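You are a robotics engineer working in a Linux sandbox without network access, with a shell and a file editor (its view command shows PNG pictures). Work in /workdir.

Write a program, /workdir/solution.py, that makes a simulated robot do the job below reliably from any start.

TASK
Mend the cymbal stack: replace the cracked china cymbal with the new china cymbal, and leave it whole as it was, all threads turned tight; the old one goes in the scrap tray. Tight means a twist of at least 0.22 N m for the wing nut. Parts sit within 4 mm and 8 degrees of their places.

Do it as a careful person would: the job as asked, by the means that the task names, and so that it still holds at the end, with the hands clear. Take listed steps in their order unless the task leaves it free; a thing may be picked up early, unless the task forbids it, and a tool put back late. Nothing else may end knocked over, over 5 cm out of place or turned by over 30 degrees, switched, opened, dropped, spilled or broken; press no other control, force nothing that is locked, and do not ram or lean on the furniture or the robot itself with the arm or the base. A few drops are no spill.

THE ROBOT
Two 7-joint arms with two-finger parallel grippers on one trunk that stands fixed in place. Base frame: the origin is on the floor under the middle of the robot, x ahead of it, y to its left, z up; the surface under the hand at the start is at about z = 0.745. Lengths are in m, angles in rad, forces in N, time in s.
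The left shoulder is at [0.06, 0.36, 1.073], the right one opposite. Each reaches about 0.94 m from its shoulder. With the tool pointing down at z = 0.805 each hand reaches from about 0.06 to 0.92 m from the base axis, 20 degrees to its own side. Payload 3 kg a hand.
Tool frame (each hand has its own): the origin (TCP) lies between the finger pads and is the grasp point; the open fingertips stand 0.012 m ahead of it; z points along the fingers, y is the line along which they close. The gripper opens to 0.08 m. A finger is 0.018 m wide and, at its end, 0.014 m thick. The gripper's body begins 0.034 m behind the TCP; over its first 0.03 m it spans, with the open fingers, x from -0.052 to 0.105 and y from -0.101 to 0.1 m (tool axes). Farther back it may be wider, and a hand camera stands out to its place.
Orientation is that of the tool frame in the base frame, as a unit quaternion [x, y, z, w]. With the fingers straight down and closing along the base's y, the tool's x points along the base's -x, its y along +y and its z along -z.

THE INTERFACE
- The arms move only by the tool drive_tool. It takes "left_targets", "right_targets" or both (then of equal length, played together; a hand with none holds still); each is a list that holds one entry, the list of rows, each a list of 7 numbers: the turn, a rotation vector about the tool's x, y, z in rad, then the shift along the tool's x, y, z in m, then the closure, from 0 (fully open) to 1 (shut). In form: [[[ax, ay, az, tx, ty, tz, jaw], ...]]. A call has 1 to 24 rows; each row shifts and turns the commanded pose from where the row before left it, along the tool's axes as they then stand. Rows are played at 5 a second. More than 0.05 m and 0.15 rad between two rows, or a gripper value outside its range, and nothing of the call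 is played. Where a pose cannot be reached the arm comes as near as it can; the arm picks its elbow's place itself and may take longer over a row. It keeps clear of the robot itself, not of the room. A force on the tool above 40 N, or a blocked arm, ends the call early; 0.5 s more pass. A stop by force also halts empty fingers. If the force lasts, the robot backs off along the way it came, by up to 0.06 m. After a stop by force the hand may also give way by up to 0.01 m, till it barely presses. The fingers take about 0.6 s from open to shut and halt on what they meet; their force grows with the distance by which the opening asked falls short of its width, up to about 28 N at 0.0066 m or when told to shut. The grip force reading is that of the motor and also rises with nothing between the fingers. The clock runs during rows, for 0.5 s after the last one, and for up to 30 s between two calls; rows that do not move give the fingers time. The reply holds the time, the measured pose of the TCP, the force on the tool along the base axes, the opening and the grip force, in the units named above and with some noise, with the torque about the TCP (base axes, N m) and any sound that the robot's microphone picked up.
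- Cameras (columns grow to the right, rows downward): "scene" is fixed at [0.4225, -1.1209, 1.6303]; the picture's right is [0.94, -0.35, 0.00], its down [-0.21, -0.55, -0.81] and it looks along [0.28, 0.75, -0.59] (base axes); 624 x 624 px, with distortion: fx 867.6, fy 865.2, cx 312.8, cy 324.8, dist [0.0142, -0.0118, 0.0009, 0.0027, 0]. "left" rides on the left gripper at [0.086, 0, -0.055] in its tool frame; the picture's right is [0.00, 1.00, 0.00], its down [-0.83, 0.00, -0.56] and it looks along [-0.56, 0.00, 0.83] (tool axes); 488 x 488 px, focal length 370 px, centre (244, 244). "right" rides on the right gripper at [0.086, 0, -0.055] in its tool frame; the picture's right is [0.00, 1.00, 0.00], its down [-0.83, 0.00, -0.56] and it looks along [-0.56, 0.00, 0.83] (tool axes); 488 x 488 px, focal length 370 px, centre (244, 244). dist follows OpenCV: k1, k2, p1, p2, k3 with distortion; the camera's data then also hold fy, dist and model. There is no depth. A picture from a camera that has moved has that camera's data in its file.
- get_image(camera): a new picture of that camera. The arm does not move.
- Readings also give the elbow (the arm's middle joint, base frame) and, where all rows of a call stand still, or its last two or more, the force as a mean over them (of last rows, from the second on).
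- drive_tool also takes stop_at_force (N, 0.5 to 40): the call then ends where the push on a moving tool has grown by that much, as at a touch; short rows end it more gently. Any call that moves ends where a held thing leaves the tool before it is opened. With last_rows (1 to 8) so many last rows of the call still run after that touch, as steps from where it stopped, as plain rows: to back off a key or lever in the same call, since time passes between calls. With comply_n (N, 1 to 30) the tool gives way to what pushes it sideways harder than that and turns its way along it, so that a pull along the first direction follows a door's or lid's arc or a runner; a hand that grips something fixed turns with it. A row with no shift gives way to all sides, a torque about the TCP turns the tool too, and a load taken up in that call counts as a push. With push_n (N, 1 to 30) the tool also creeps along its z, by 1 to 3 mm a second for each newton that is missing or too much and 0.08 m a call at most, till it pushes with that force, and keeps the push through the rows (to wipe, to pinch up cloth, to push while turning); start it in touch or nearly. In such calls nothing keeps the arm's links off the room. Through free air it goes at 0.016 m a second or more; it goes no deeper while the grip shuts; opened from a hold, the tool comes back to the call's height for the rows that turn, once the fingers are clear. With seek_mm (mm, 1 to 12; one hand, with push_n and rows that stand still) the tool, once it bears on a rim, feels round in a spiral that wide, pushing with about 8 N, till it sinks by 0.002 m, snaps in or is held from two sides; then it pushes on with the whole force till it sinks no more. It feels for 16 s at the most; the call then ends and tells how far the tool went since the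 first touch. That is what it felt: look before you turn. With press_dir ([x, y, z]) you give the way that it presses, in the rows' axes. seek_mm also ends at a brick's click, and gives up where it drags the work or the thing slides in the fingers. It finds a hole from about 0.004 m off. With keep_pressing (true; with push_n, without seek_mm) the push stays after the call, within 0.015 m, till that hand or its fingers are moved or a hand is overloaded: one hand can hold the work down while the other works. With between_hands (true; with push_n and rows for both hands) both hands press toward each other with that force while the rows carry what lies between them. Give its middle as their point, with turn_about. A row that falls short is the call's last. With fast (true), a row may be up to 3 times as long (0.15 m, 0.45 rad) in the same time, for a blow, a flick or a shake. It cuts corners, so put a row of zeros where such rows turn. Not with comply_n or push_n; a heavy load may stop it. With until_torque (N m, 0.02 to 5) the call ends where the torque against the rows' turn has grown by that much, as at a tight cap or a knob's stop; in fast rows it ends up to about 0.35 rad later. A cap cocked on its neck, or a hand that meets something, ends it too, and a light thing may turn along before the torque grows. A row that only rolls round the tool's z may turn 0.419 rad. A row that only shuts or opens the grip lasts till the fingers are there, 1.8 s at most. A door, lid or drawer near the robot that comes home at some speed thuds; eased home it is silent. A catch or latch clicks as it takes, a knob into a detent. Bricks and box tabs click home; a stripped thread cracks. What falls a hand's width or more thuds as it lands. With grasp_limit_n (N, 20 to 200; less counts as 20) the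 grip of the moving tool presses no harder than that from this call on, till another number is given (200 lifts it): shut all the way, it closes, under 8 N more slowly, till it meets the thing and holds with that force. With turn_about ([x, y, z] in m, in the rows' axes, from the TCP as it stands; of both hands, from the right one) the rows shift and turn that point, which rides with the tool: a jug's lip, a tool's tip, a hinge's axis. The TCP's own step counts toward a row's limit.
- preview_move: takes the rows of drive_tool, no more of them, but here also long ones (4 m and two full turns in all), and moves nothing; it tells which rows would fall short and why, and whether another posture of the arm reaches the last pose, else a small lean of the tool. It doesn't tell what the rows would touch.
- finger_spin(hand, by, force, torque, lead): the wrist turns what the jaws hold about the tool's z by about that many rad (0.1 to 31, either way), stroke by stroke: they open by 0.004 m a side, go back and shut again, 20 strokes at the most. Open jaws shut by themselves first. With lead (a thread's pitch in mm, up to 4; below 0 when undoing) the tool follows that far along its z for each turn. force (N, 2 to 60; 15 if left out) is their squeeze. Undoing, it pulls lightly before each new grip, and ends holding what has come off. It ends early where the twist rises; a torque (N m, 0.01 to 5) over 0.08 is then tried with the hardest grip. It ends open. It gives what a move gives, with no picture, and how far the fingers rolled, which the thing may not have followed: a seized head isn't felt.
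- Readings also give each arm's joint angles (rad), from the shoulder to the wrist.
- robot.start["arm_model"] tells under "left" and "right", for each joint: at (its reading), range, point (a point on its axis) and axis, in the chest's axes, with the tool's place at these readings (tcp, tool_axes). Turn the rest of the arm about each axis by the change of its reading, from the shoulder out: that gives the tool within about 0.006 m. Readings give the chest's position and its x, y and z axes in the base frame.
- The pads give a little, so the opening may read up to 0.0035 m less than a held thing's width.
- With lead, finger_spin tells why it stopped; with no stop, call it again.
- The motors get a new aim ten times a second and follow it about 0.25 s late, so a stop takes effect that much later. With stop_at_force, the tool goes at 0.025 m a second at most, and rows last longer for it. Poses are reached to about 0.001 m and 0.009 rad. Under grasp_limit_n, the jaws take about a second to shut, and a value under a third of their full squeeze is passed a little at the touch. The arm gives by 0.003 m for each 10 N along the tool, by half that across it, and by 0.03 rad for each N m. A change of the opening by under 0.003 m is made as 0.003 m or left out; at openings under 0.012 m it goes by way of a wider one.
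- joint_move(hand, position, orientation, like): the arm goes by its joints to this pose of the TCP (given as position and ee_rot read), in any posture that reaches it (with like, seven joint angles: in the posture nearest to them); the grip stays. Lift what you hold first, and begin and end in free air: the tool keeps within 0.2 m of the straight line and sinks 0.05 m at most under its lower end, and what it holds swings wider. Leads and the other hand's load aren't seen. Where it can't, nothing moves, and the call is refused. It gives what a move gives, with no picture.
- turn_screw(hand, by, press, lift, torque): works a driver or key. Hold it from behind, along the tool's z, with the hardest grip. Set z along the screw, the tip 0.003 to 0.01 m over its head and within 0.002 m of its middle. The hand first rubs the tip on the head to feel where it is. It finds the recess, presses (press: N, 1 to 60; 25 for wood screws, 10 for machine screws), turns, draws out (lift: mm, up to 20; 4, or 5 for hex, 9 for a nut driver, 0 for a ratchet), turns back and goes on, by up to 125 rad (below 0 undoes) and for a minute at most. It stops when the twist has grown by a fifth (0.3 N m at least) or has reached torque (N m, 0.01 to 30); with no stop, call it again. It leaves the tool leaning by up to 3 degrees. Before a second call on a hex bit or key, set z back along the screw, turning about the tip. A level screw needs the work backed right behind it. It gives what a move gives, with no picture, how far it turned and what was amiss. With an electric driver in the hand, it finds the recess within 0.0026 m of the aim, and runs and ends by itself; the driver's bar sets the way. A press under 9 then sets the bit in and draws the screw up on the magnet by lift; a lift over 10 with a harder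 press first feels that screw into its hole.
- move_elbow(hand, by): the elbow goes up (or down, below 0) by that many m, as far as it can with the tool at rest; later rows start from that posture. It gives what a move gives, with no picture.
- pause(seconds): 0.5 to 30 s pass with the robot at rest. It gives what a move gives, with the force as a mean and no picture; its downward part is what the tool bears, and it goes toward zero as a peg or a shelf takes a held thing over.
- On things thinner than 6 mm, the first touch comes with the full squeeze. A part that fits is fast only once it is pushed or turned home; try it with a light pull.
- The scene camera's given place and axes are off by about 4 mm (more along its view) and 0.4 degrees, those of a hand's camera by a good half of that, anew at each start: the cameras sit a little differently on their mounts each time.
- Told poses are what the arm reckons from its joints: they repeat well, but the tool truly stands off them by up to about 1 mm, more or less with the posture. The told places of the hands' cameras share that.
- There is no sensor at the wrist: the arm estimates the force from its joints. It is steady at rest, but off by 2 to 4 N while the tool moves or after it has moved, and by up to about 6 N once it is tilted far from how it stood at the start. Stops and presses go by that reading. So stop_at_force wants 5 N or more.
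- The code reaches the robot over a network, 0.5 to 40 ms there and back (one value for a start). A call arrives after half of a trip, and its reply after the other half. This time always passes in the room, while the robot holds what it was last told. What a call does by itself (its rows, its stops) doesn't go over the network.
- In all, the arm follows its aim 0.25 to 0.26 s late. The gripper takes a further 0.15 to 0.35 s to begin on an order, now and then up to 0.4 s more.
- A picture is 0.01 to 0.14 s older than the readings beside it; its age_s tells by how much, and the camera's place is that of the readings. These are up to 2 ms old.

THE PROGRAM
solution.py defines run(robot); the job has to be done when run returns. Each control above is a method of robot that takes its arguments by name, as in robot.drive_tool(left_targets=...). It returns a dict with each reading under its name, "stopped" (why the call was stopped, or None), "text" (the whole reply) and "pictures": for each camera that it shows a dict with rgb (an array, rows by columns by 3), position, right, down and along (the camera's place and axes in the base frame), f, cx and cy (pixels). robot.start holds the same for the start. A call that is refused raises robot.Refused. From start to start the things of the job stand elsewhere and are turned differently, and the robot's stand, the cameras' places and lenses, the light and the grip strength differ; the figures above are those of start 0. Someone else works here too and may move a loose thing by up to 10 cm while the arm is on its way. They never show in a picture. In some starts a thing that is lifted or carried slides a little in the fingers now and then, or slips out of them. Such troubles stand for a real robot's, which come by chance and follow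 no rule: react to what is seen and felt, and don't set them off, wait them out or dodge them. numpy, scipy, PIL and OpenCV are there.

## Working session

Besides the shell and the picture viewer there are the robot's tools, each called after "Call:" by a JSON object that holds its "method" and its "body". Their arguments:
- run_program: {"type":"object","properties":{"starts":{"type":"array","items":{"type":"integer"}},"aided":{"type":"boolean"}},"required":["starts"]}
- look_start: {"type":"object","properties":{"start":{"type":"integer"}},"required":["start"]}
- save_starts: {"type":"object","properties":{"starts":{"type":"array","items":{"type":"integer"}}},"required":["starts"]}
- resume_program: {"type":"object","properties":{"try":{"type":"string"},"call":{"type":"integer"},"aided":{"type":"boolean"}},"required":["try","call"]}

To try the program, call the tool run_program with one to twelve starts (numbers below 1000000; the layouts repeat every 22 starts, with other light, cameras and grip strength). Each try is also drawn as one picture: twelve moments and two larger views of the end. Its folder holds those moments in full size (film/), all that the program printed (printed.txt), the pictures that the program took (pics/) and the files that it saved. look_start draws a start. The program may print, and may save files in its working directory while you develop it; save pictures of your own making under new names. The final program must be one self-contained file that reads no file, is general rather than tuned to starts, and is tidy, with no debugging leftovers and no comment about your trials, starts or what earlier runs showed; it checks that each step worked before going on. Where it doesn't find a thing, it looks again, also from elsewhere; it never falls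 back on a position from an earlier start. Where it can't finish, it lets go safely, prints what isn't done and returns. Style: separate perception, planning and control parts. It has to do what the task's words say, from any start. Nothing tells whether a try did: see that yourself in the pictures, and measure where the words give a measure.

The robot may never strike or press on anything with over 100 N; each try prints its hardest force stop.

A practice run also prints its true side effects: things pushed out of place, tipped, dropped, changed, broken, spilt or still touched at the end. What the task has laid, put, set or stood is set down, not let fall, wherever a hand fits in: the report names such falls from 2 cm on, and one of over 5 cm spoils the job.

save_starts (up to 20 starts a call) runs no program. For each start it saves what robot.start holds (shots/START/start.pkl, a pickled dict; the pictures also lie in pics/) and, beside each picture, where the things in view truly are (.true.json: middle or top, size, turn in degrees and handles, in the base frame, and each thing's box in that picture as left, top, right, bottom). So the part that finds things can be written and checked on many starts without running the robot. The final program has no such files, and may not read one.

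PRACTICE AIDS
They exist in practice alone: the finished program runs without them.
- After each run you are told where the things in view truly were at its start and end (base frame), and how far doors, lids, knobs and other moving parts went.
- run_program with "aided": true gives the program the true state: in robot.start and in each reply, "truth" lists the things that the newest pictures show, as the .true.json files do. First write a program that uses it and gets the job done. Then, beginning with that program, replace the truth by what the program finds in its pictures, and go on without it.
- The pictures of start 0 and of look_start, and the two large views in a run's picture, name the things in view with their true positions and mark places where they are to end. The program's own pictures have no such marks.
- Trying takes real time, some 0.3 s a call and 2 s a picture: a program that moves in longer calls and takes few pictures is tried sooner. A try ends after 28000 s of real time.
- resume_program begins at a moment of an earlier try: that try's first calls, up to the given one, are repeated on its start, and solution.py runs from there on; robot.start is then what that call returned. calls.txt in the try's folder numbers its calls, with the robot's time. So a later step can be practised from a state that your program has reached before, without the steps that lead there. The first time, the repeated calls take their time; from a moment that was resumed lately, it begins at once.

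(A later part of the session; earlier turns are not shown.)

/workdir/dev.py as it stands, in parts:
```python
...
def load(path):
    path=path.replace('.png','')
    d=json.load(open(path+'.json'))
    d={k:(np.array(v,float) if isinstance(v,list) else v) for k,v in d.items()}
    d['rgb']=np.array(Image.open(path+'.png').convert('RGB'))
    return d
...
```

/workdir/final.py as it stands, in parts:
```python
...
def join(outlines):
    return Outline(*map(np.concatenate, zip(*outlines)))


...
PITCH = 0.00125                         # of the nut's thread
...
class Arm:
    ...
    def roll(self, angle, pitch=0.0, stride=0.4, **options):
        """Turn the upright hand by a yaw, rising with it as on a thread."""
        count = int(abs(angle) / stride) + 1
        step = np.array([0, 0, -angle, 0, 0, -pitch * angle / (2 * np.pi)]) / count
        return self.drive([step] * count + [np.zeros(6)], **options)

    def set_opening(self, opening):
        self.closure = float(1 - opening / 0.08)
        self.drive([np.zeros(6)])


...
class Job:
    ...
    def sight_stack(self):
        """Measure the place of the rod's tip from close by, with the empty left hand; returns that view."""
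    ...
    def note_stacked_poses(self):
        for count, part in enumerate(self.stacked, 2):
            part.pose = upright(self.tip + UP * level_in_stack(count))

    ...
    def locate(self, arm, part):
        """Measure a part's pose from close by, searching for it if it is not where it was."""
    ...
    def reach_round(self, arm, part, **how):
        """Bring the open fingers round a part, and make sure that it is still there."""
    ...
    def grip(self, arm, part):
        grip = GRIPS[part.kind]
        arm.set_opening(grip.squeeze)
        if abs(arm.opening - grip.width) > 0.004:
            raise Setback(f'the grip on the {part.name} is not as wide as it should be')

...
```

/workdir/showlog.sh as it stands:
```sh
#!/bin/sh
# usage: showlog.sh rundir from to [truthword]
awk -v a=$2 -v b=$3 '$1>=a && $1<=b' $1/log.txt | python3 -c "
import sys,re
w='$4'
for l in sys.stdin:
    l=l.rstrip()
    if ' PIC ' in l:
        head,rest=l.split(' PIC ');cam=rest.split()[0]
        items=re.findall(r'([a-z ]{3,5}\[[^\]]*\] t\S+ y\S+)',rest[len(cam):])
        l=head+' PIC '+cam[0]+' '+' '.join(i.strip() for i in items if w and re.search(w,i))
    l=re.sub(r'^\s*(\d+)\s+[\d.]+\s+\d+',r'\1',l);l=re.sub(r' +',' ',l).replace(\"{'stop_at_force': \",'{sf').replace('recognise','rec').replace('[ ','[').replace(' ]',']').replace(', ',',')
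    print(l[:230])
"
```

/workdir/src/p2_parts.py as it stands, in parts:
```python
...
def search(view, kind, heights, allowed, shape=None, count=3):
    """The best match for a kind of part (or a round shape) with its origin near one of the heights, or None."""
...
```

```bash
cd /workdir && cat > stats.py <<'EOF'
import re,sys,glob,pickle,numpy as np
np.set_printoptions(precision=1,suppress=True,linewidth=200)
def vec(s): return np.array([float(x) for x in s.replace(',',' ').split()])
TOP={'china':15,'bell':13,'felt':9,'nut':3}
rows={}
for d in sorted(sum([glob.glob(a) for a in sys.argv[1:]],[])):
    V=pickle.load(open(d+'/views.pkl','rb'));L=open(d+'/log.txt').read().split('\n')
    def true(k,word,near):
        ts=[np.array(t['centre'])*1000 for t in V[k]['truth'] if word in t['name'] and 'centre' in t and 'leaflet' not in t['name']]
        return min(ts,key=lambda t:np.linalg.norm(t-near)) if ts else None
    for i,l in enumerate(L):
        if '>> thread_on' in l:
            w=[x for x in TOP if x in l][0];fits=[];tries=0
            for m in L[i:i+90]:
                if '>> sight_stack' in m or 'until_torque' in m or 'SETBACK' in m:break
                g=re.match(r'\s*(\d+).*fit (\w+) \[([^]]*)\]',m)
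                if g: fits.append((int(g[1]),g[2],vec(g[3])))
                if "'stop_at_force': 6" in m and ' l ' in m and int(m.split()[4])>=5: tries+=1
            rods=[f for f in fits if f[1]=='recognise_rod']
            if not rods: continue
            k,_,rod=rods[-1];above=[f for f in fits if f[0]>k][0]
            prev=[re.match(r'\s*(\d+).*fit (\w+) \[([^]]*)\]',m) for m in L[:i] if 'fit recognise_rod' in m][-1]
            st=true(k,'stand',rod);st[2]=867
            tp=true(above[0],w,above[2]);tp[2]+=TOP[w]
            er,ep,e0=rod-st,above[2]-tp,vec(prev[3])-st
            rows.setdefault(w,[]).append(np.r_[er,ep,(er-ep)[:2],(e0-ep)[:2],tries])
for w,r in rows.items():
    r=np.array(r);print(w,'  rod err xyz | part err xyz | rel aim | rel top-down | tries');
    if w in('nut','china'):print(r)
    print('mean',r.mean(0),'\nstd ',r.std(0))
EOF
python3 stats.py 'runs/018_start*'; python3 - <<'EOF'
import re,glob,pickle,numpy as np
np.set_printoptions(precision=1,suppress=True,linewidth=200)
for d in sorted(glob.glob('/workdir/runs/018_start*')):
    V=pickle.load(open(d+'/views.pkl','rb'));L=open(d+'/log.txt').read().split('\n');ph=None;E={'off':[],'on':[]}
    for i,l in enumerate(L):
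        if '>> take_off_nut' in l: ph='off'
        if '>> lift wing' in l or '>> set_down' in l: ph=None
        if '>> aim_at_rod wing' in l: ph='on'
        g=re.match(r'\s*(\d+).*fit recognise \[([^]]*)\].*seen 1.00',l)
        if g and ph:
            t=[t for t in V[int(g[1])]['truth'] if 'nut' in t['name']]
            if t:E[ph].append(np.array([float(x) for x in g[2].split()])-np.array(t[0]['centre'])*1000-[0,0,3])
    print(d[-2:],*[(k,len(e),np.mean(e,0),np.std(e,0),np.min(e,0)[2].round(1)) for k,e in E.items() if e])
EOF
```

```text
china   rod err xyz | part err xyz | rel aim | rel top-down | tries
[[-0.9 -0.9 -0.2 -0.4 -0.5  0.5 -0.5 -0.4  0.3 -0.8  1. ]
 [ 0.5 -0.2  0.4  1.6  0.2  0.7 -1.1 -0.4  0.3 -0.7  1. ]
 [-0.5  0.8 -0.2  1.1  0.3  0.3 -1.6  0.5 -0.5 -0.4  1. ]
 [-0.9  0.8 -0.7 -0.5  0.1  0.3 -0.4  0.7  0.3  0.3  1. ]
 [ 0.3 -0.4  0.1  0.3  0.3  0.1  0.  -0.7  0.8 -0.9  1. ]
 [-0.6 -0.1  0.4  0.4  0.8  0.9 -1.  -0.9 -0.3 -1.2  1. ]
 [ 0.5 -1.8 -0.1  0.2 -1.7  0.1  0.3 -0.1  0.8 -0.3  1. ]
 [-0.2  0.8  0.5  0.5  0.9  0.7 -0.7 -0.1 -0.5 -0.6  1. ]
 [-0.3 -0.3 -0.3  0.1 -0.7 -0.2 -0.4  0.4  0.8 -0.5  1. ]]
mean [-0.2 -0.1 -0.   0.4 -0.   0.4 -0.6 -0.1  0.2 -0.6  1. ] 
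std  [0.5 0.8 0.4 0.6 0.8 0.3 0.5 0.5 0.5 0.4 0. ]
felt   rod err xyz | part err xyz | rel aim | rel top-down | tries
mean [ 0.2 -0.4  0.   0.9 -0.2  0.6 -0.7 -0.1 -0.2 -0.4  1. ] 
std  [0.6 0.7 0.4 0.6 0.8 0.4 0.4 0.5 0.5 0.4 0. ]
bell   rod err xyz | part err xyz | rel aim | rel top-down | tries
mean [-0.1 -0.2 -0.   0.4 -0.1 -0.3 -0.5 -0.1  0.3 -0.5  1. ] 
std  [0.5 0.7 0.4 0.6 0.4 0.3 0.4 0.5 0.4 0.6 0. ]
nut   rod err xyz | part err xyz | rel aim | rel top-down | tries
[[-1.  -0.7 -0.2  0.2 -0.3 -0.4 -1.2 -0.4  0.  -1.   1. ]
 [-0.3 -0.2  0.4  1.3 -0.1 -0.4 -1.6 -0.1  0.4 -0.2  1. ]
 [ 0.   0.1 -0.2  0.8  0.5 -1.  -0.8 -0.4 -0.3 -0.9  1. ]
 [-1.1  0.8 -0.7  0.6  0.8 -1.8 -1.7  0.  -0.8 -0.4  1. ]
 [-0.1  0.   0.1  1.2 -0.1 -1.4 -1.3  0.1 -0.1 -0.5  1. ]
 [-1.6  0.   0.4  0.   0.3  0.1 -1.6 -0.3 -0.1 -0.6  1. ]
 [-0.8 -1.1 -0.1  0.7 -1.5 -0.9 -1.5  0.4  0.3 -0.2  1. ]
 [-0.5  1.   0.5  1.7  0.8 -1.2 -2.2  0.2 -1.  -0.3  2. ]
 [-0.5 -0.5 -0.3  1.1 -0.5 -0.9 -1.6  0.   0.  -0.3  1. ]]
mean [-0.7 -0.1 -0.   0.8 -0.  -0.9 -1.5 -0.1 -0.2 -0.5  1.1] 
std  [0.5 0.6 0.4 0.5 0.7 0.5 0.4 0.3 0.4 0.3 0.3]
15 ('off', 13, array([-0.8, -0.9, -0.5]), array([0.2, 0.2, 0.4]), np.float64(-1.0)) ('on', 18, array([-0.7, -0.8, -0.2]), array([0.6, 0.4, 0.6]), np.float64(-2.0))
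16 ('off', 13, array([ 0.8,  0.1, -0.3]), array([0.2, 0.3, 0.3]), np.float64(-0.9)) ('on', 16, array([ 0.8, -0.2,  0.1]), array([0.5, 0.3, 0.5]), np.float64(-1.4))
17 ('off', 13, array([ 0.1, -0. , -0.4]), array([0.2, 0.3, 0.5]), np.float64(-1.1)) ('on', 16, array([ 0. ,  0.9, -0.3]), array([0.3, 0.5, 0.5]), np.float64(-1.3))
18 ('off', 13, array([-0.8,  0.4, -0.8]), array([0.2, 0.3, 0.4]), np.float64(-1.9)) ('on', 16, array([-0.5,  0.7, -0.9]), array([0.4, 0.3, 0.5]), np.float64(-2.0))
19 ('off', 13, array([ 0.5,  0.2, -0.2]), array([0.2, 0.3, 0.4]), np.float64(-1.1)) ('on', 16, array([0. , 0.7, 0.1]), array([0.5, 0.5, 0.4]), np.float64(-1.1))
20 ('off', 13, array([-0.1,  0.1, -0.1]), array([0.4, 0.3, 0.5]), np.float64(-1.0)) ('on', 17, array([ 0.2,  1.1, -0.1]), array([0.3, 0.4, 0.3]), np.float64(-0.9))
21 ('off', 13, array([-0.3, -1.4, -0.5]), array([0.2, 0.2, 0.4]), np.float64(-1.2)) ('on', 16, array([-0.1, -0.8, -0.4]), array([0.5, 0.5, 0.4]), np.float64(-1.7))
22 ('off', 15, array([-0.5,  0.5, -0.6]), array([0.6, 0.4, 0.7]), np.float64(-2.1)) ('on', 16, array([-0.7,  1.2,  0.5]), array([0.5, 0.4, 0.6]), np.float64(-1.1))
23 ('off', 13, array([ 0.1, -1.1, -0.9]), array([0.3, 0.3, 0.5]), np.float64(-1.7))
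24 ('off', 13, array([ 0.4,  0.2, -0.1]), array([0.2, 0.3, 0.3]), np.float64(-0.8))
25 ('off', 13, array([-0.8, -0.5, -0.9]), array([0.3, 0.6, 0.5]), np.float64(-1.7))
26 ('off', 13, array([-0.3, -0.7, -1.1]), array([0.2, 0.3, 0.5]), np.float64(-1.7)) ('on', 19, array([-0.5, -0.6, -0.3]), array([0.7, 0.2, 0.6]), np.float64(-2.1))
```

```bash
cd /workdir && cat > slides.py <<'EOF'
import re,sys,glob,pickle,numpy as np
np.set_printoptions(precision=1,suppress=True,linewidth=200)
for d in sorted(sum([glob.glob(a) for a in sys.argv[1:]],[])):
    L=open(d+'/log.txt').read().split('\n');held=None;out=[]
    for l in L:
        g=re.search(r'>> lift (.*)',l)
        if g: held=g[1]
        g=re.match(r'\s*(\d+).* [lr] \d+ .* w ([\d.]+) ',l)
        if g and float(g[2])>.054: held=None
        g=re.match(r'\s*(\d+).*fit recognise \[([^]]*)\] d \[([^]]*)\] tilt ([\d.]+).*score ([\d.]+)',l)
        if g and held:
            dd=np.array([float(x) for x in g[3].split()])
            if np.linalg.norm(dd)>2.5 or float(g[4])>3.5 or float(g[5])<.5: out.append(f'{g[1]} {held} {dd} t{g[4]} s{g[5]}')
    print(d.split('start')[1],'; '.join(out))
EOF
python3 slides.py 'runs/018_start*'; for s in 16 20; do ./showlog.sh runs/018_start$s 455 520 'wing|table' | grep -E "PIC|until" | tail -9 | cut -c1-150; done
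```

```text
15 
16 142 top felt [ 0.4  0.  -3.8] t1.4 s0.68
17 
18 232 cracked china [ 1.4 -0.1 -0.1] t7.1 s0.70; 235 cracked china [ 0.9 -0.   0.1] t7.2 s0.72
19 
20 
21 
22 354 wing nut [ 2.3  0.  -1.5] t2.4 s0.56
23 242 cracked china [ 1.5 -0.  -0.3] t7.1 s0.63
24 240 cracked china [ 1.5  0.1 -0. ] t7.4 s0.61; 243 cracked china [1.  0.  0.1] t7.5 s0.65
25 239 cracked china [ 1.5 -0.   0. ] t7.3 s0.61; 242 cracked china [ 1.  -0.1  0.1] t7.2 s0.65
26 251 cracked china [ 1.5  0.  -0.2] t7.4 s0.67; 254 cracked china [ 1.  -0.   0.1] t7.4 s0.72; 351 middle felt [-0.2  0.1  0.1] t3.6 s0.75
487 l 24 [785.5 94.7 871.6] y-3.14 F [-1.8,0.2,-2.6] Mz 0.0 w 0.0149 30.0 {'until_torque': 0.4}
490 PIC l wing [785,95,865] t0 y28.0 table[785,95,810] t0 y-90.0
493 l 24 [785.5 94.8 871.1] y-3.15 F [-0.5,-0.6,-2.3] Mz 0.02 w 0.0145 29.8 {'until_torque': 0.4}
496 PIC l wing [785,95,865] t0 y-152.0 table[785,95,810] t0 y-90.0
500 l 24 [785.3 94.9 870.4] y-3.14 F [-2.3,-0.7,1.4] Mz 0.05 w 0.0149 29.8 {'until_torque': 0.4}
503 PIC l wing [785,95,864] t0 y30.0 table[785,95,810] t0 y-90.0
507 l 24 [785.2 94.5 869.7] y-1.05 F [-1.0,-0.1,0.9] Mz 0.25 w 0.0149 30.3 {'until_torque': 0.4} ['stopped in row 10 (left hand): the torque grew by t
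510 PIC l wing [785,95,864] t0 y-29.0 table[785,95,810] t0 y-94.0
513 l 17 [784.9 95.2 870.] y-1.14 F [-2.4,0.2,0.5] Mz 0.1 w 0.0149 29.6 {'until_torque': 0.4} ['stopped in row 3 (left hand): the torque grew by the a
461 l 24 [786.2 193.9 870.4] y-3.14 F [1.0,2.8,0.8] Mz -0.21 w 0.0146 26.0 {'until_torque': 0.4}
464 PIC l wing [785,194,865] t0 y-151.0 table[785,194,810] t0 y-90.0
467 l 24 [785.5 194. 869.9] y-3.14 F [1.9,-2.0,0.8] Mz -0.08 w 0.0146 26.3 {'until_torque': 0.4}
470 PIC l wing [785,194,864] t0 y30.0 table[785,194,810] t0 y-90.0
474 l 24 [785.4 193.9 869.6] y-0.99 F [-1.5,0.3,0.7] Mz -0.19 w 0.0146 26.2 {'until_torque': 0.4} ['stopped in row 9 (left hand): the torque grew by t
477 PIC l wing [785,194,864] t0 y-27.0 table[785,194,810] t0 y-90.0
480 l 17 [785.3 194.4 869.5] y-1.65 F [-1.2,0.2,1.6] Mz 0.06 w 0.0148 26.0 {'until_torque': 0.4} ['stopped in row 7 (left hand): the torque grew by th
483 PIC l wing [785,194,864] t0 y-63.0 table[785,194,810] t0 y-94.0
486 l 13 [785. 194.3 869.4] y-1.70 F [-2.2,0.2,1.1] Mz 0.01 w 0.0151 25.9 {'until_torque': 0.4} ['stopped in row 3 (left hand): the torque grew by the
```

```bash
cd /workdir && cat final.py > solution.py && cat >> solution.py <<'EOF'

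def run(robot):
    st = dict(robot.start)
    if 'right' not in st.get('pictures', {}) or 'left' not in st['pictures'] or st['left_opening'] < .07:
        r = robot.drive_tool(left_targets=[[[0,0,0,0,0,0,0]]], right_targets=[[[0,0,0,0,0,0,0]]]); st = dict(r)
        st['pictures'] = {s: robot.get_image(camera=s)['pictures'][s] for s in ('left', 'right')}
    class R:
        start = st
        def __getattr__(s, n):
            def f(**k):
                s.last = getattr(robot, n)(**k); return s.last
            return f
    rb = R(); job = Job(rb); arm = job.left
    job.sight_stack(); job.note_stacked_poses(); job.locate(arm, job.nut); job.reach_round(arm, job.nut, lowest_yaw=-3.9)
    def yaws():
        t = robot.get_image(camera='left')['truth']; return [x['yaw'] for x in t if 'nut' in x['name'] or 'stand' in x['name']]
    def mz():
        return round(float(np.mean([robot.pause(seconds=0.5)['left_moment'][2] for _ in range(3)])), 2)
    arm.roll(0.06); print('open', mz(), yaws()); job.grip(arm, job.nut); print('shut', mz())
    y0 = arm.yaw
    for i in range(14):
        arm.roll(0.02 if i < 6 else 0.15, PITCH); print(round(np.degrees(arm.yaw - y0), 1), mz(), yaws(), end='; ')
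    arm.set_opening(0.058); print('open', mz())
EOF
grep -c . runs/018_start17/calls.txt; tail -3 runs/018_start17/calls.txt
```

```text
474
472 651.8 s drive_tool
473 654.7 s drive_tool
474 655.7 s drive_tool
```

Call:
{"method": "run_program", "body": {"starts": [17], "aided": true}}

```text
start 17: the program ran to its end; ended at 90 s after 96 calls; force stops 0; side effects: none; picture: runs/019_start17/film.png
truly, at the start (base frame, m): cymbal felt middle [0.785, 0.095, 0.845], turned -90.0 degrees; new china cymbal middle [0.81, -0.15, 0.796], turned -90.0 degrees; small bell cymbal middle [0.785, 0.095, 0.823], turned -90.0 degrees; wing nut middle [0.785, 0.095, 0.865], turned -90.0 degrees; cracked china cymbal middle [0.785, 0.095, 0.801], turned -90.0 degrees; scrap top [0.865, -0.377, 0.758], turned -90.0 degrees; cymbal kit board middle [0.85, -0.15, 0.783], turned -90.0 degrees; table cymbal stand middle [0.785, 0.095, 0.81], turned -90.0 degrees; scrap tray middle [0.865, -0.377, 0.766], turned -90.0 degrees
truly, at the end (base frame, m): cymbal felt middle [0.784, 0.095, 0.845], turned -90.0 degrees; new china cymbal middle [0.81, -0.15, 0.796], turned -90.0 degrees; small bell cymbal middle [0.784, 0.095, 0.823], turned -90.0 degrees; wing nut middle [0.785, 0.095, 0.865], turned -11.0 degrees; cracked china cymbal middle [0.784, 0.095, 0.801], turned -90.0 degrees; scrap top [0.865, -0.377, 0.758], turned -90.0 degrees; table cymbal stand middle [0.785, 0.095, 0.81], turned -90.0 degrees; cymbal kit board middle [0.85, -0.15, 0.783], turned -90.0 degrees; yellow band t-shirt middle [0.962, 0.358, 0.78], its own corners (two of the hem, then the upper outer ends) [[1.004, 0.384, 0.746], [0.964, 0.347, 0.746], [0.849, 0.385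, 0.746], [0.932, 0.394, 0.746]], the middle of its top edge [0.93, 0.379, 0.803], 16% lying open; scrap tray middle [0.865, -0.377, 0.766], turned -90.0 degrees
open -0.06 [-90.0, -90.0]
shut -0.03
0.9 0.01 [-89.0, -90.0]; 2.1 0.06 [-87.0, -90.0]; 3.1 0.05 [-86.0, -90.0]; 4.3 0.03 [-85.0, -90.0]; 5.6 -0.06 [-84.0, -90.0]; 6.6 -0.05 [-79.0, -90.0]; 15.1 -0.1 [-71.0, -90.0]; 23.8 0.1 [-62.0, -90.0]; 32.7 -0.03 [-53.0, -90.0]; 41.1 -0.0 [-45.0, -90.0]; 49.7 0.05 [-36.0, -90.0]; 58.2 0.04 [-28.0, -90.0]; 67.0 0.02 [-19.0, -90.0]; 75.5 0.07 [-11.0, -90.0]; open -0.0
```

Call:
{"method": "resume_program", "body": {"try": "018_start17", "call": 474, "aided": true}}

```text
start 17: the program ran to its end; ended at 748 s after 98 calls; force stops 0; side effects: none; picture: runs/020_start17/film.png
truly, at the start (base frame, m): cymbal felt middle [0.785, 0.095, 0.845], turned -90.0 degrees; new china cymbal middle [0.81, -0.15, 0.796], turned -90.0 degrees; small bell cymbal middle [0.785, 0.095, 0.823], turned -90.0 degrees; wing nut middle [0.785, 0.095, 0.865], turned -90.0 degrees; cracked china cymbal middle [0.785, 0.095, 0.801], turned -90.0 degrees; scrap top [0.865, -0.377, 0.758], turned -90.0 degrees; cymbal kit board middle [0.85, -0.15, 0.783], turned -90.0 degrees; table cymbal stand middle [0.785, 0.095, 0.81], turned -90.0 degrees; scrap tray middle [0.865, -0.377, 0.766], turned -90.0 degrees
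truly, at the end (base frame, m): cymbal felt middle [0.785, 0.094, 0.844], turned -88.0 degrees; new china cymbal middle [0.784, 0.094, 0.8], turned -61.0 degrees; small bell cymbal middle [0.785, 0.095, 0.822], turned -90.0 degrees; wing nut middle [0.786, 0.095, 0.864], turned -32.0 degrees; cracked china cymbal middle [0.866, -0.378, 0.773], turned -136.0 degrees; scrap top [0.865, -0.377, 0.758], turned -90.0 degrees; table cymbal stand middle [0.786, 0.095, 0.81], turned -90.0 degrees; cymbal kit board middle [0.85, -0.15, 0.783], turned -90.0 degrees; yellow band t-shirt middle [0.962, 0.358, 0.78], its own corners (two of the hem, then the upper outer ends) [[1.004, 0.384, 0.746], [0.964, 0.347, 0.746], [0.849, 0.385, 0.746], [0.932, 0.394, 0.746]], the middle of its top edge [0.93, 0.379, 0.803], 16% lying open; scrap tray middle [0.865, -0.377, 0.766], turned -90.0 degrees
open 0.09 [-93.0, -90.0]
shut 0.04
0.6 0.03 [-92.0, -90.0]; 1.9 -0.06 [-91.0, -90.0]; 3.2 0.0 [-89.0, -90.0]; 4.2 -0.03 [-88.0, -90.0]; 5.8 0.06 [-87.0, -90.0]; 6.6 0.05 [-86.0, -90.0]; 15.3 0.08 [-80.0, -90.0]; 24.0 -0.03 [-70.0, -90.0]; 32.6 -0.06 [-61.0, -90.0]; 41.1 0.08 [-60.0, -90.0]; 50.0 0.18 [-58.0, -90.0]; 58.2 0.09 [-50.0, -90.0]; 67.2 0.02 [-41.0, -90.0]; 75.6 0.12 [-32.0, -90.0]; open 0.16
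```

```bash
cd /workdir && ./showlog.sh runs/018_start17 440 474 'wing|table|new|felt' | grep -E "PIC|until" | cut -c1-210; ./showlog.sh runs/018_start17 300 350 'wing|table|new|felt|small' | grep -E "PIC" | tail -3; for s in 15 16 18 19 20 21 22 26; do echo == $s;  ./showlog.sh runs/018_start$s 300 600 'wing|table' | grep -E "PIC|until" | tail -8 | sed -E "s/.*wing \[[^]]*\] t[0-9]+ (y[-0-9.]+) table\[[^]]*\] t0 (y[-0-9.]+)/nut \1 st \2/; s/.*\] (y[-0-9.]+) F.*Mz ([-0-9.]+) w.*stopped in (row [0-9]+).*/hand \1 Mz \2 STOP \3/; s/.*\] (y[-0-9.]+) F.*Mz ([-0-9.]+) w.*/hand \1 Mz \2/" | paste -sd'|'; done
```

```text
442 PIC l felt[785,94,845] t0 y-88.0 new c[783,94,801] t0 y-60.0 wing [785,94,866] t0 y-154.0 table[785,94,810] t0 y-90.0
446 l 24 [784.5 94.3 871.] y-3.15 F [-6.2,-2.5,1.5] Mz -0.07 w 0.0146 43.6 {'until_torque': 0.4}
449 PIC l felt[785,94,845] t0 y-88.0 new c[784,94,801] t0 y-60.0 wing [785,94,865] t0 y27.0 table[785,94,810] t0 y-90.0
451 l 24 [784.8 94.1 870.5] y-3.14 F [-6.5,-0.7,1.2] Mz 0.03 w 0.0146 44.1 {'until_torque': 0.4}
454 PIC l felt[785,94,844] t0 y-88.0 new c[784,94,800] t0 y-61.0 wing [785,94,865] t0 y-153.0 table[785,94,810] t0 y-90.0
457 l 24 [784.8 94.1 869.8] y-3.14 F [0.0,0.1,0.4] Mz 0.04 w 0.0146 43.7 {'until_torque': 0.4}
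460 PIC l felt[784,94,844] t0 y-88.0 new c[784,94,800] t0 y-61.0 wing [785,94,864] t0 y27.0 table[785,94,810] t0 y-90.0
463 l 24 [785.1 94.3 869.1] y-1.91 F [-0.3,0.1,1.8] Mz -0.17 w 0.0146 44.1 {'until_torque': 0.4} ['stopped in row 15 (left hand): the torque grew by the amount asked; the commanded pose is ']
466 PIC l felt[784,94,844] t0 y-88.0 new c[784,94,799] t0 y-61.0 wing [785,94,864] t0 y-80.0 table[785,94,810] t0 y-90.0
470 l 24 [785.1 94.2 868.6] y0.99 F [-1.4,-1.3,0.9] Mz -0.04 w 0.0146 43.7 {'until_torque': 0.4} ['stopped in row 3 (left hand): the torque grew by the amount asked; the commanded pose is n']
339 PIC l felt[785,95,845] t0 y-88.0 new c[783,95,801] t0 y-60.0 small[784,96,823] t0 y-89.0 wing [754,305,756] t0 y-1.0 table[785,95,810] t0 y-90.0
341 PIC l felt[785,95,845] t0 y-88.0 new c[783,95,801] t0 y-60.0 small[784,96,823] t0 y-89.0 wing [754,305,756] t0 y-1.0 table[785,95,810] t0 y-90.0
346 PIC l felt[785,95,845] t0 y-88.0 new c[783,95,801] t0 y-60.0 small[784,96,823] t0 y-89.0 wing [754,305,756] t0 y-1.0 table[785,95,810] t0 y-90.0
== 15
nut y-71.0 st y-90.0|hand y-3.14 Mz 0.11|nut y-153.0 st y-90.0|hand y-3.15 Mz 0.06|nut y30.0 st y-90.0|hand y-1.65 Mz -0.03 STOP row 13|nut y-64.0 st y-90.0|hand y-1.79 Mz 0.08 STOP row 3
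== 16
nut y28.0 st y-90.0|hand y-3.15 Mz 0.02|nut y-152.0 st y-90.0|hand y-3.14 Mz 0.05|nut y30.0 st y-90.0|hand y-1.05 Mz 0.25 STOP row 10|nut y-29.0 st y-94.0|hand y-1.14 Mz 0.1 STOP row 3
== 18
nut y27.0 st y-90.0|hand y-3.14 Mz 0.02|nut y-154.0 st y-90.0|hand y-3.14 Mz 0.01|nut y27.0 st y-90.0|hand y-1.57 Mz 0.19 STOP row 13|nut y-59.0 st y-90.0|hand y-1.59 Mz 0.17 STOP row 3
== 19
nut y27.0 st y-90.0|hand y-3.14 Mz 0.18|nut y-154.0 st y-90.0|hand y-3.10 Mz 0.1 STOP row 24|nut y33.0 st y-90.0|hand y-1.18 Mz -0.12 STOP row 11|nut y-38.0 st y-90.0|hand y-1.23 Mz 0.01 STOP row 3
== 20
nut y-151.0 st y-90.0|hand y-3.14 Mz -0.08|nut y30.0 st y-90.0|hand y-0.99 Mz -0.19 STOP row 9|nut y-27.0 st y-90.0|hand y-1.65 Mz 0.06 STOP row 7|nut y-63.0 st y-94.0|hand y-1.70 Mz 0.01 STOP row 3
== 21
nut y27.0 st y-90.0|hand y-3.15 Mz 0.12|nut y-154.0 st y-90.0|hand y-3.14 Mz 0.23|nut y29.0 st y-90.0|hand y-2.14 Mz 0.13 STOP row 18|nut y-97.0 st y-90.0|hand y0.90 Mz 0.15 STOP row 3
== 22
nut y29.0 st y-90.0|hand y-3.15 Mz 0.22|nut y-152.0 st y-90.0|hand y-3.15 Mz 0.11|nut y29.0 st y-90.0|hand y-1.02 Mz 0.08 STOP row 9|nut y-28.0 st y-90.0|hand y-1.08 Mz 0.18 STOP row 3
== 26
nut y26.0 st y-90.0|hand y-3.14 Mz -0.13|nut y-153.0 st y-90.0|hand y-3.15 Mz 0.0|nut y30.0 st y-90.0|hand y-0.98 Mz 0.02 STOP row 9|nut y-25.0 st y-90.0|hand y-0.99 Mz -0.09 STOP row 3
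```

```bash
cd /workdir && ls && cat build.sh && wc -l src/*.py && cat src/p0_head.py src/p1_core.py
```

```text
aided1.py
base2.py
build.sh
dev.py
explore_base.py
feltgeo.py
final.py
geo.py
lib.py
m1.png
m2.png
mont.py
pics
runs
shots
show.py
show.txt
showlog.sh
slides.py
solution.py
src
start0
stats.py
cd /workdir; cat src/p*.py > final.py
if [ "$1" = final ]; then cp final.py solution.py; else cat final.py src/z_log.py > solution.py; fi
python3 -c "import solution" && wc -l final.py
   27 src/p0_head.py
  246 src/p1_core.py
  202 src/p2_parts.py
  115 src/p3_plan.py
   98 src/p4_arm.py
  426 src/p5_job.py
   63 src/z_log.py
 1177 total
"""Mend the cymbal stack: swap the cracked china cymbal for the new one."""
from collections import namedtuple
from functools import cached_property, partial
from itertools import chain

import cv2
import numpy as np
from scipy.spatial.transform import Rotation

UP = np.array([0.0, 0.0, 1.0])


def turn(rotation_vector):
    return Rotation.from_rotvec(rotation_vector).as_matrix()


def rotation_vector(matrix):
    return Rotation.from_matrix(matrix).as_rotvec()


def gap(a, b):
    """Horizontal distance between two places."""
    return float(np.hypot(a[0] - b[0], a[1] - b[1]))


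def at_height(place, z):
    return np.array([place[0], place[1], z])


# ---------------------------------------------------------------------------
# Perception: pictures, and outlines of known shapes fitted to them
# ---------------------------------------------------------------------------

ANY, RED, DARK = range(3)       # kinds of edge: any contrast, red inside, dark inside


class Pose(namedtuple('Pose', 'at axes')):
    def world(self, points):
        return points @ self.axes.T + self.at

    def local(self, points):
        return (points - self.at) @ self.axes

    def moved(self, step):
        return Pose(self.at + step[:3], turn(step[3:]) @ self.axes)

    def carrying(self, inner):
        return Pose(self.world(inner.at), self.axes @ inner.axes)

    def inverse(self):
        return Pose(-self.at @ self.axes, self.axes.T)

    def raised(self, by):
        return Pose(self.at + UP * by, self.axes)

    @property
    def tilt(self):
        return float(np.arccos(np.clip(self.axes[2, 2], -1, 1)))

    @property
    def yaw(self):
        return float(np.arctan2(self.axes[1, 0], self.axes[0, 0]))


def upright(place, yaw=0.0):
    return Pose(np.array(place, float), turn(UP * yaw))


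CAMERA = Pose(np.array([0.0856, 0.0, -0.0543]),         # a hand's camera in its tool's frame
              np.array([[0, 1, 0], [-0.8268, 0, -0.5625], [-0.5625, 0, 0.8268]]).T)


class View:
    """A hand camera's picture. `mount` is the true camera within the told one."""

    def __init__(self, picture, opening, mount=upright([0, 0, 0])):
        told = Pose(np.array(picture['position'], float),
                    np.column_stack([picture[k] for k in ('right', 'down', 'along')]))
        self.camera = told.carrying(mount)
        self.tool = told.carrying(CAMERA.inverse())
        self.focal = picture['f']
        self.centre = np.array([picture['cx'], picture['cy']]) - 0.5
        rgb = cv2.GaussianBlur(picture['rgb'].astype(np.float32), (0, 0), 0.7)
        r, g, b = cv2.split(rgb)
        self.rgb = rgb
        self.last_pixel = np.array(r.shape[::-1]) - 1
        self.red = np.clip((r - g - 1.5 * np.maximum(g - b, 0)) / (r + g + b + 20), 0, 0.4)
        self.layers = np.dstack([np.sqrt(rgb), self.red])
        self.free = np.pad(np.ones(np.array(r.shape) - 4, np.float32), 2)
        if opening is not None:
            self._mask_fingers(opening)

    def _mask_fingers(self, opening):
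        pad = [(x, y, z) for x in (-0.009, 0.009) for y in (0, 0.014) for z in (-0.005, 0.011)]
        shank = [(x, y, z) for x in (-0.010, 0.010)
                 for y, z in ((0.008, -0.005), (0.015, -0.005), (0.025, -0.035), (0.045, -0.035))]
        for side in (-1, 1):
            for corners in (pad, shank):
                self.mask(self.tool.world((np.array(corners) + [0, opening / 2, 0]) * [1, side, 1]))

    def mask(self, points):
        """Leave out the part of the picture that a convex thing covers."""
        hull = cv2.convexHull(self.project(points).round().astype(np.int32))
        cv2.fillConvexPoly(self.free, hull, 0)
        cv2.polylines(self.free, [hull], True, 0, 5)

    def project(self, points):
        q = self.camera.local(points)
        return self.centre + self.focal * q[..., :2] / np.maximum(q[..., 2:], 1e-3)

    def on_plane(self, pixels, z):
        rays = np.dstack([(pixels - self.centre) / self.focal, np.ones(pixels.shape[:2])]) @ self.camera.axes.T
        return self.camera.at + rays * (z - self.camera.at[2]) / np.minimum(rays[..., 2:], -0.05)

    @cached_property
    def edge_field(self):
        """Each pixel's edge as a vector at twice its direction, with a length of up to one."""
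        tones = self.layers * np.float32([1, 1, 1, 15])
        dx, dy = cv2.Sobel(tones, -1, 1, 0) / 8, cv2.Sobel(tones, -1, 0, 1) / 8
        field = np.dstack([np.sum(dx * dx - dy * dy, 2), np.sum(2 * dx * dy, 2)])
        field *= (self.free / (np.linalg.norm(field, axis=2) + 0.15))[..., None]
        return cv2.GaussianBlur(field, (0, 0), 1.0)

    def sample(self, image, pixels, outside=cv2.BORDER_REPLICATE):
        return cv2.remap(image, pixels.astype(np.float32), None, cv2.INTER_LINEAR, borderMode=outside)

    def shows(self, pixels):
        columns, rows = np.clip(pixels + 0.5, 0, self.last_pixel).astype(int).T
        return self.free[rows, columns] > 0.5


Outline = namedtuple('Outline', 'points tangents kinds weights')


def join(outlines):
    return Outline(*map(np.concatenate, zip(*outlines)))


def circle(radius, height, kind=ANY, count=48, weight=1.0, inside=True):
    angles = np.linspace(0, 2 * np.pi, count, endpoint=False)
    c, s, zero = np.cos(angles), np.sin(angles), np.zeros(count)
    return Outline(np.column_stack([radius * c, radius * s, zero + height]),
                   np.column_stack([-s, c, zero]) * (1 if inside else -1),
                   np.full(count, kind), zero + weight)


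def segment(start, end, kind=ANY, count=12, weight=1.0):
    """A straight edge; seen from the camera, its inside lies to the left."""
    points = np.linspace(start, end, count)
    return Outline(points, np.tile(points[-1] - points[0], (count, 1)),
                   np.full(count, kind), np.full(count, weight))


def unhidden(outline, eye, cylinders):
    """The part of an outline that no upright cylinder (radius, bottom, top) hides from the eye."""
    p, rays = outline.points, eye - outline.points
    rise = np.where(np.abs(rays[:, 2]) < 1e-6, 1e-6, rays[:, 2])
    nearest = -np.sum(p[:, :2] * rays[:, :2], 1) / (np.sum(rays[:, :2] ** 2, 1) + 1e-12)
    seen = np.ones(len(p), bool)
    for radius, bottom, top in cylinders:
        first, last = np.sort([(bottom - p[:, 2]) / rise, (top - p[:, 2]) / rise], axis=0)
        first = np.maximum(first, 0)
        closest = p[:, :2] + np.clip(nearest, first, last)[:, None] * rays[:, :2]
        seen &= (last <= first + 1e-4) | (np.hypot(*closest.T) > radius - 2e-4)
    return Outline(*(a[seen] for a in outline))


Match = namedtuple('Match', 'pose score seen')


class EdgeProfiles:
    """Edge strength along the normals of a projected outline."""
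    STEP = 0.5

    def __init__(self, view, shape, pose, spread, span):
        outline = shape(pose.local(view.camera.at))
        pixels = view.project(pose.world(outline.points))
        shown = view.shows(pixels)
        self.seen = outline.weights[shown].sum() / (outline.weights.sum() + 1e-9)
        self.outline = outline = Outline(*(a[shown] for a in outline))
        if shown.sum() < 8:
            self.seen = 0.0
            return
        pixels = pixels[shown]
        ahead = outline.points + 1e-4 * outline.tangents / np.linalg.norm(outline.tangents, axis=1)[:, None]
        along = view.project(pose.world(ahead)) - pixels
        along /= np.linalg.norm(along, axis=1)[:, None] + 1e-12
        normals = along[:, ::-1] * [-1, 1]
        self.pixels, self.normals = pixels, normals
        self.slopes = np.column_stack([
            np.sum((view.project(pose.moved(step).world(outline.points)) - pixels) * normals, 1) * 100
            for step in np.diag(spread) / 100])
        half = int(min(span * np.abs(self.slopes).sum(1).max() + 4, 60) / self.STEP)
        self.offsets = np.arange(-half, half + 1) * self.STEP
        grid = pixels[:, None] + normals[:, None] * self.offsets[:, None]
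        tones = np.mean([view.sample(view.layers, grid + k * along[:, None]) for k in (-1, 0, 1)], 0)
        change = np.gradient(tones, self.STEP, axis=1)
        by_kind = np.stack([np.linalg.norm(change[..., :3], axis=2) / 0.45,
                            -change[..., 3] / 0.025,
                            change[..., :3].mean(2) / 0.25])
        self.raw = np.maximum(by_kind[outline.kinds, np.arange(len(pixels))], 0)
        self.raw *= view.sample(view.free, grid, cv2.BORDER_CONSTANT) > 0.5
        self.strength = (self.raw / (self.raw + 1)).astype(np.float32)

    def best_step(self, span, samples):
        """The change of pose, in spreads, that lays the outline on the strongest edges."""
        random = np.random.default_rng(0)
        rows = np.arange(len(self.strength))
        kept = np.zeros((1, 6))
        for scale in span * 0.45 ** np.arange(6):
            steps = kept[random.integers(len(kept), size=samples)] + scale * random.uniform(-1, 1, (samples, 6))
            steps = np.clip(np.vstack([kept, steps]), -span, span)
            blur = max(0.12 * scale * np.abs(self.slopes).sum(1).mean() / self.STEP, 0.3)
            strength = cv2.GaussianBlur(self.strength, (2 * int(2 * blur) + 3, 1), blur)
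            columns = ((steps @ self.slopes.T - self.offsets[0]) / self.STEP + 0.5).astype(int)
            values = strength[rows, np.clip(columns, 0, len(self.offsets) - 1)] @ self.outline.weights
            kept = steps[np.argsort(-values)[:12]]
        return kept[0]

    def nearest_edges(self, within):
        """For each point, the offset (px) and the strength of the best edge near it."""
        raw = self.raw
        peaks = (raw[:, 1:-1] >= raw[:, :-2]) & (raw[:, 1:-1] > raw[:, 2:])
        merit = peaks * self.strength[:, 1:-1] * np.exp(-0.5 * (self.offsets[1:-1] / within) ** 2)
        rows, best = np.arange(len(raw)), merit.argmax(1) + 1
        before, peak, after = raw[rows, best - 1], raw[rows, best], raw[rows, best + 1]
        shift = np.clip(0.5 * (after - before) / np.maximum(2 * peak - before - after, 1e-6), -0.5, 0.5)
        return self.offsets[best] + shift * self.STEP, merit.max(1)


def fit(view, shape, guess, shift, rise=0.0, tilt=0.0, yaw=0.0, samples=500):
    """Fit a shape near a guessed pose; the four bounds tell how far it may be off."""
    spread = np.array([shift, shift, rise, tilt, tilt, yaw])
    pose, total = guess, np.zeros(6)
    for span in (1.0, 0.25):
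        profiles = EdgeProfiles(view, shape, pose, spread, span)
        if not profiles.seen:
            return Match(guess, 0.0, 0.0)
        step = profiles.best_step(span, samples) * (spread > 0)
        pose, total = pose.moved(step * spread), total + step
    for within in (1.5, 1.0, 1.0):
        profiles = EdgeProfiles(view, shape, pose, spread, 0)
        if not profiles.seen:
            return Match(guess, 0.0, 0.0)
        offsets, merit = profiles.nearest_edges(within)
        weights = merit * profiles.outline.weights
        weighted = profiles.slopes.T * weights
        step = np.linalg.solve(weighted @ profiles.slopes + 2 * np.eye(6), weighted @ offsets - 2 * total)
        pose, total = pose.moved(step * spread), total + step
    return Match(pose, float(weights.sum() / profiles.outline.weights.sum()), profiles.seen)


def finger_outline(eye):
    """Where the dark pads meet the light fingers, with the jaws wide open."""
    edges = []
    for side in (-1, 1):
        ends = [((0.009, 0.04916, 0.008), (0.009, 0.04916, -0.003)),
                ((0.008, 0.04827, -0.0048), (-0.008, 0.04827, -0.0048)),
                ((0.009, 0.047, -0.0048), (0.009, 0.041, -0.0048))]
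        for pair, kind, count in zip(ends, (DARK, DARK, ANY), (20, 20, 8)):
            edges.append(segment(*(np.array(pair) * [1, side, 1])[::-side], kind, count))
    return join(edges)


def find_mount(picture):
    """The camera's true place on its mount, from where it sees the open fingers, and the fit's score."""
    view = View(picture, None)
    view.camera = upright([0, 0, 0])
    tool = CAMERA.inverse()
    rough = max((fit(view, finger_outline, tool.raised(depth), 0.007, 0.006, samples=1500)
                 for depth in (-0.006, 0.0, 0.006)), key=lambda match: match.score)
    match = fit(view, finger_outline, rough.pose, 0.002, 0.002, yaw=0.012)
    return tool.carrying(match.pose.inverse()), match.score
```

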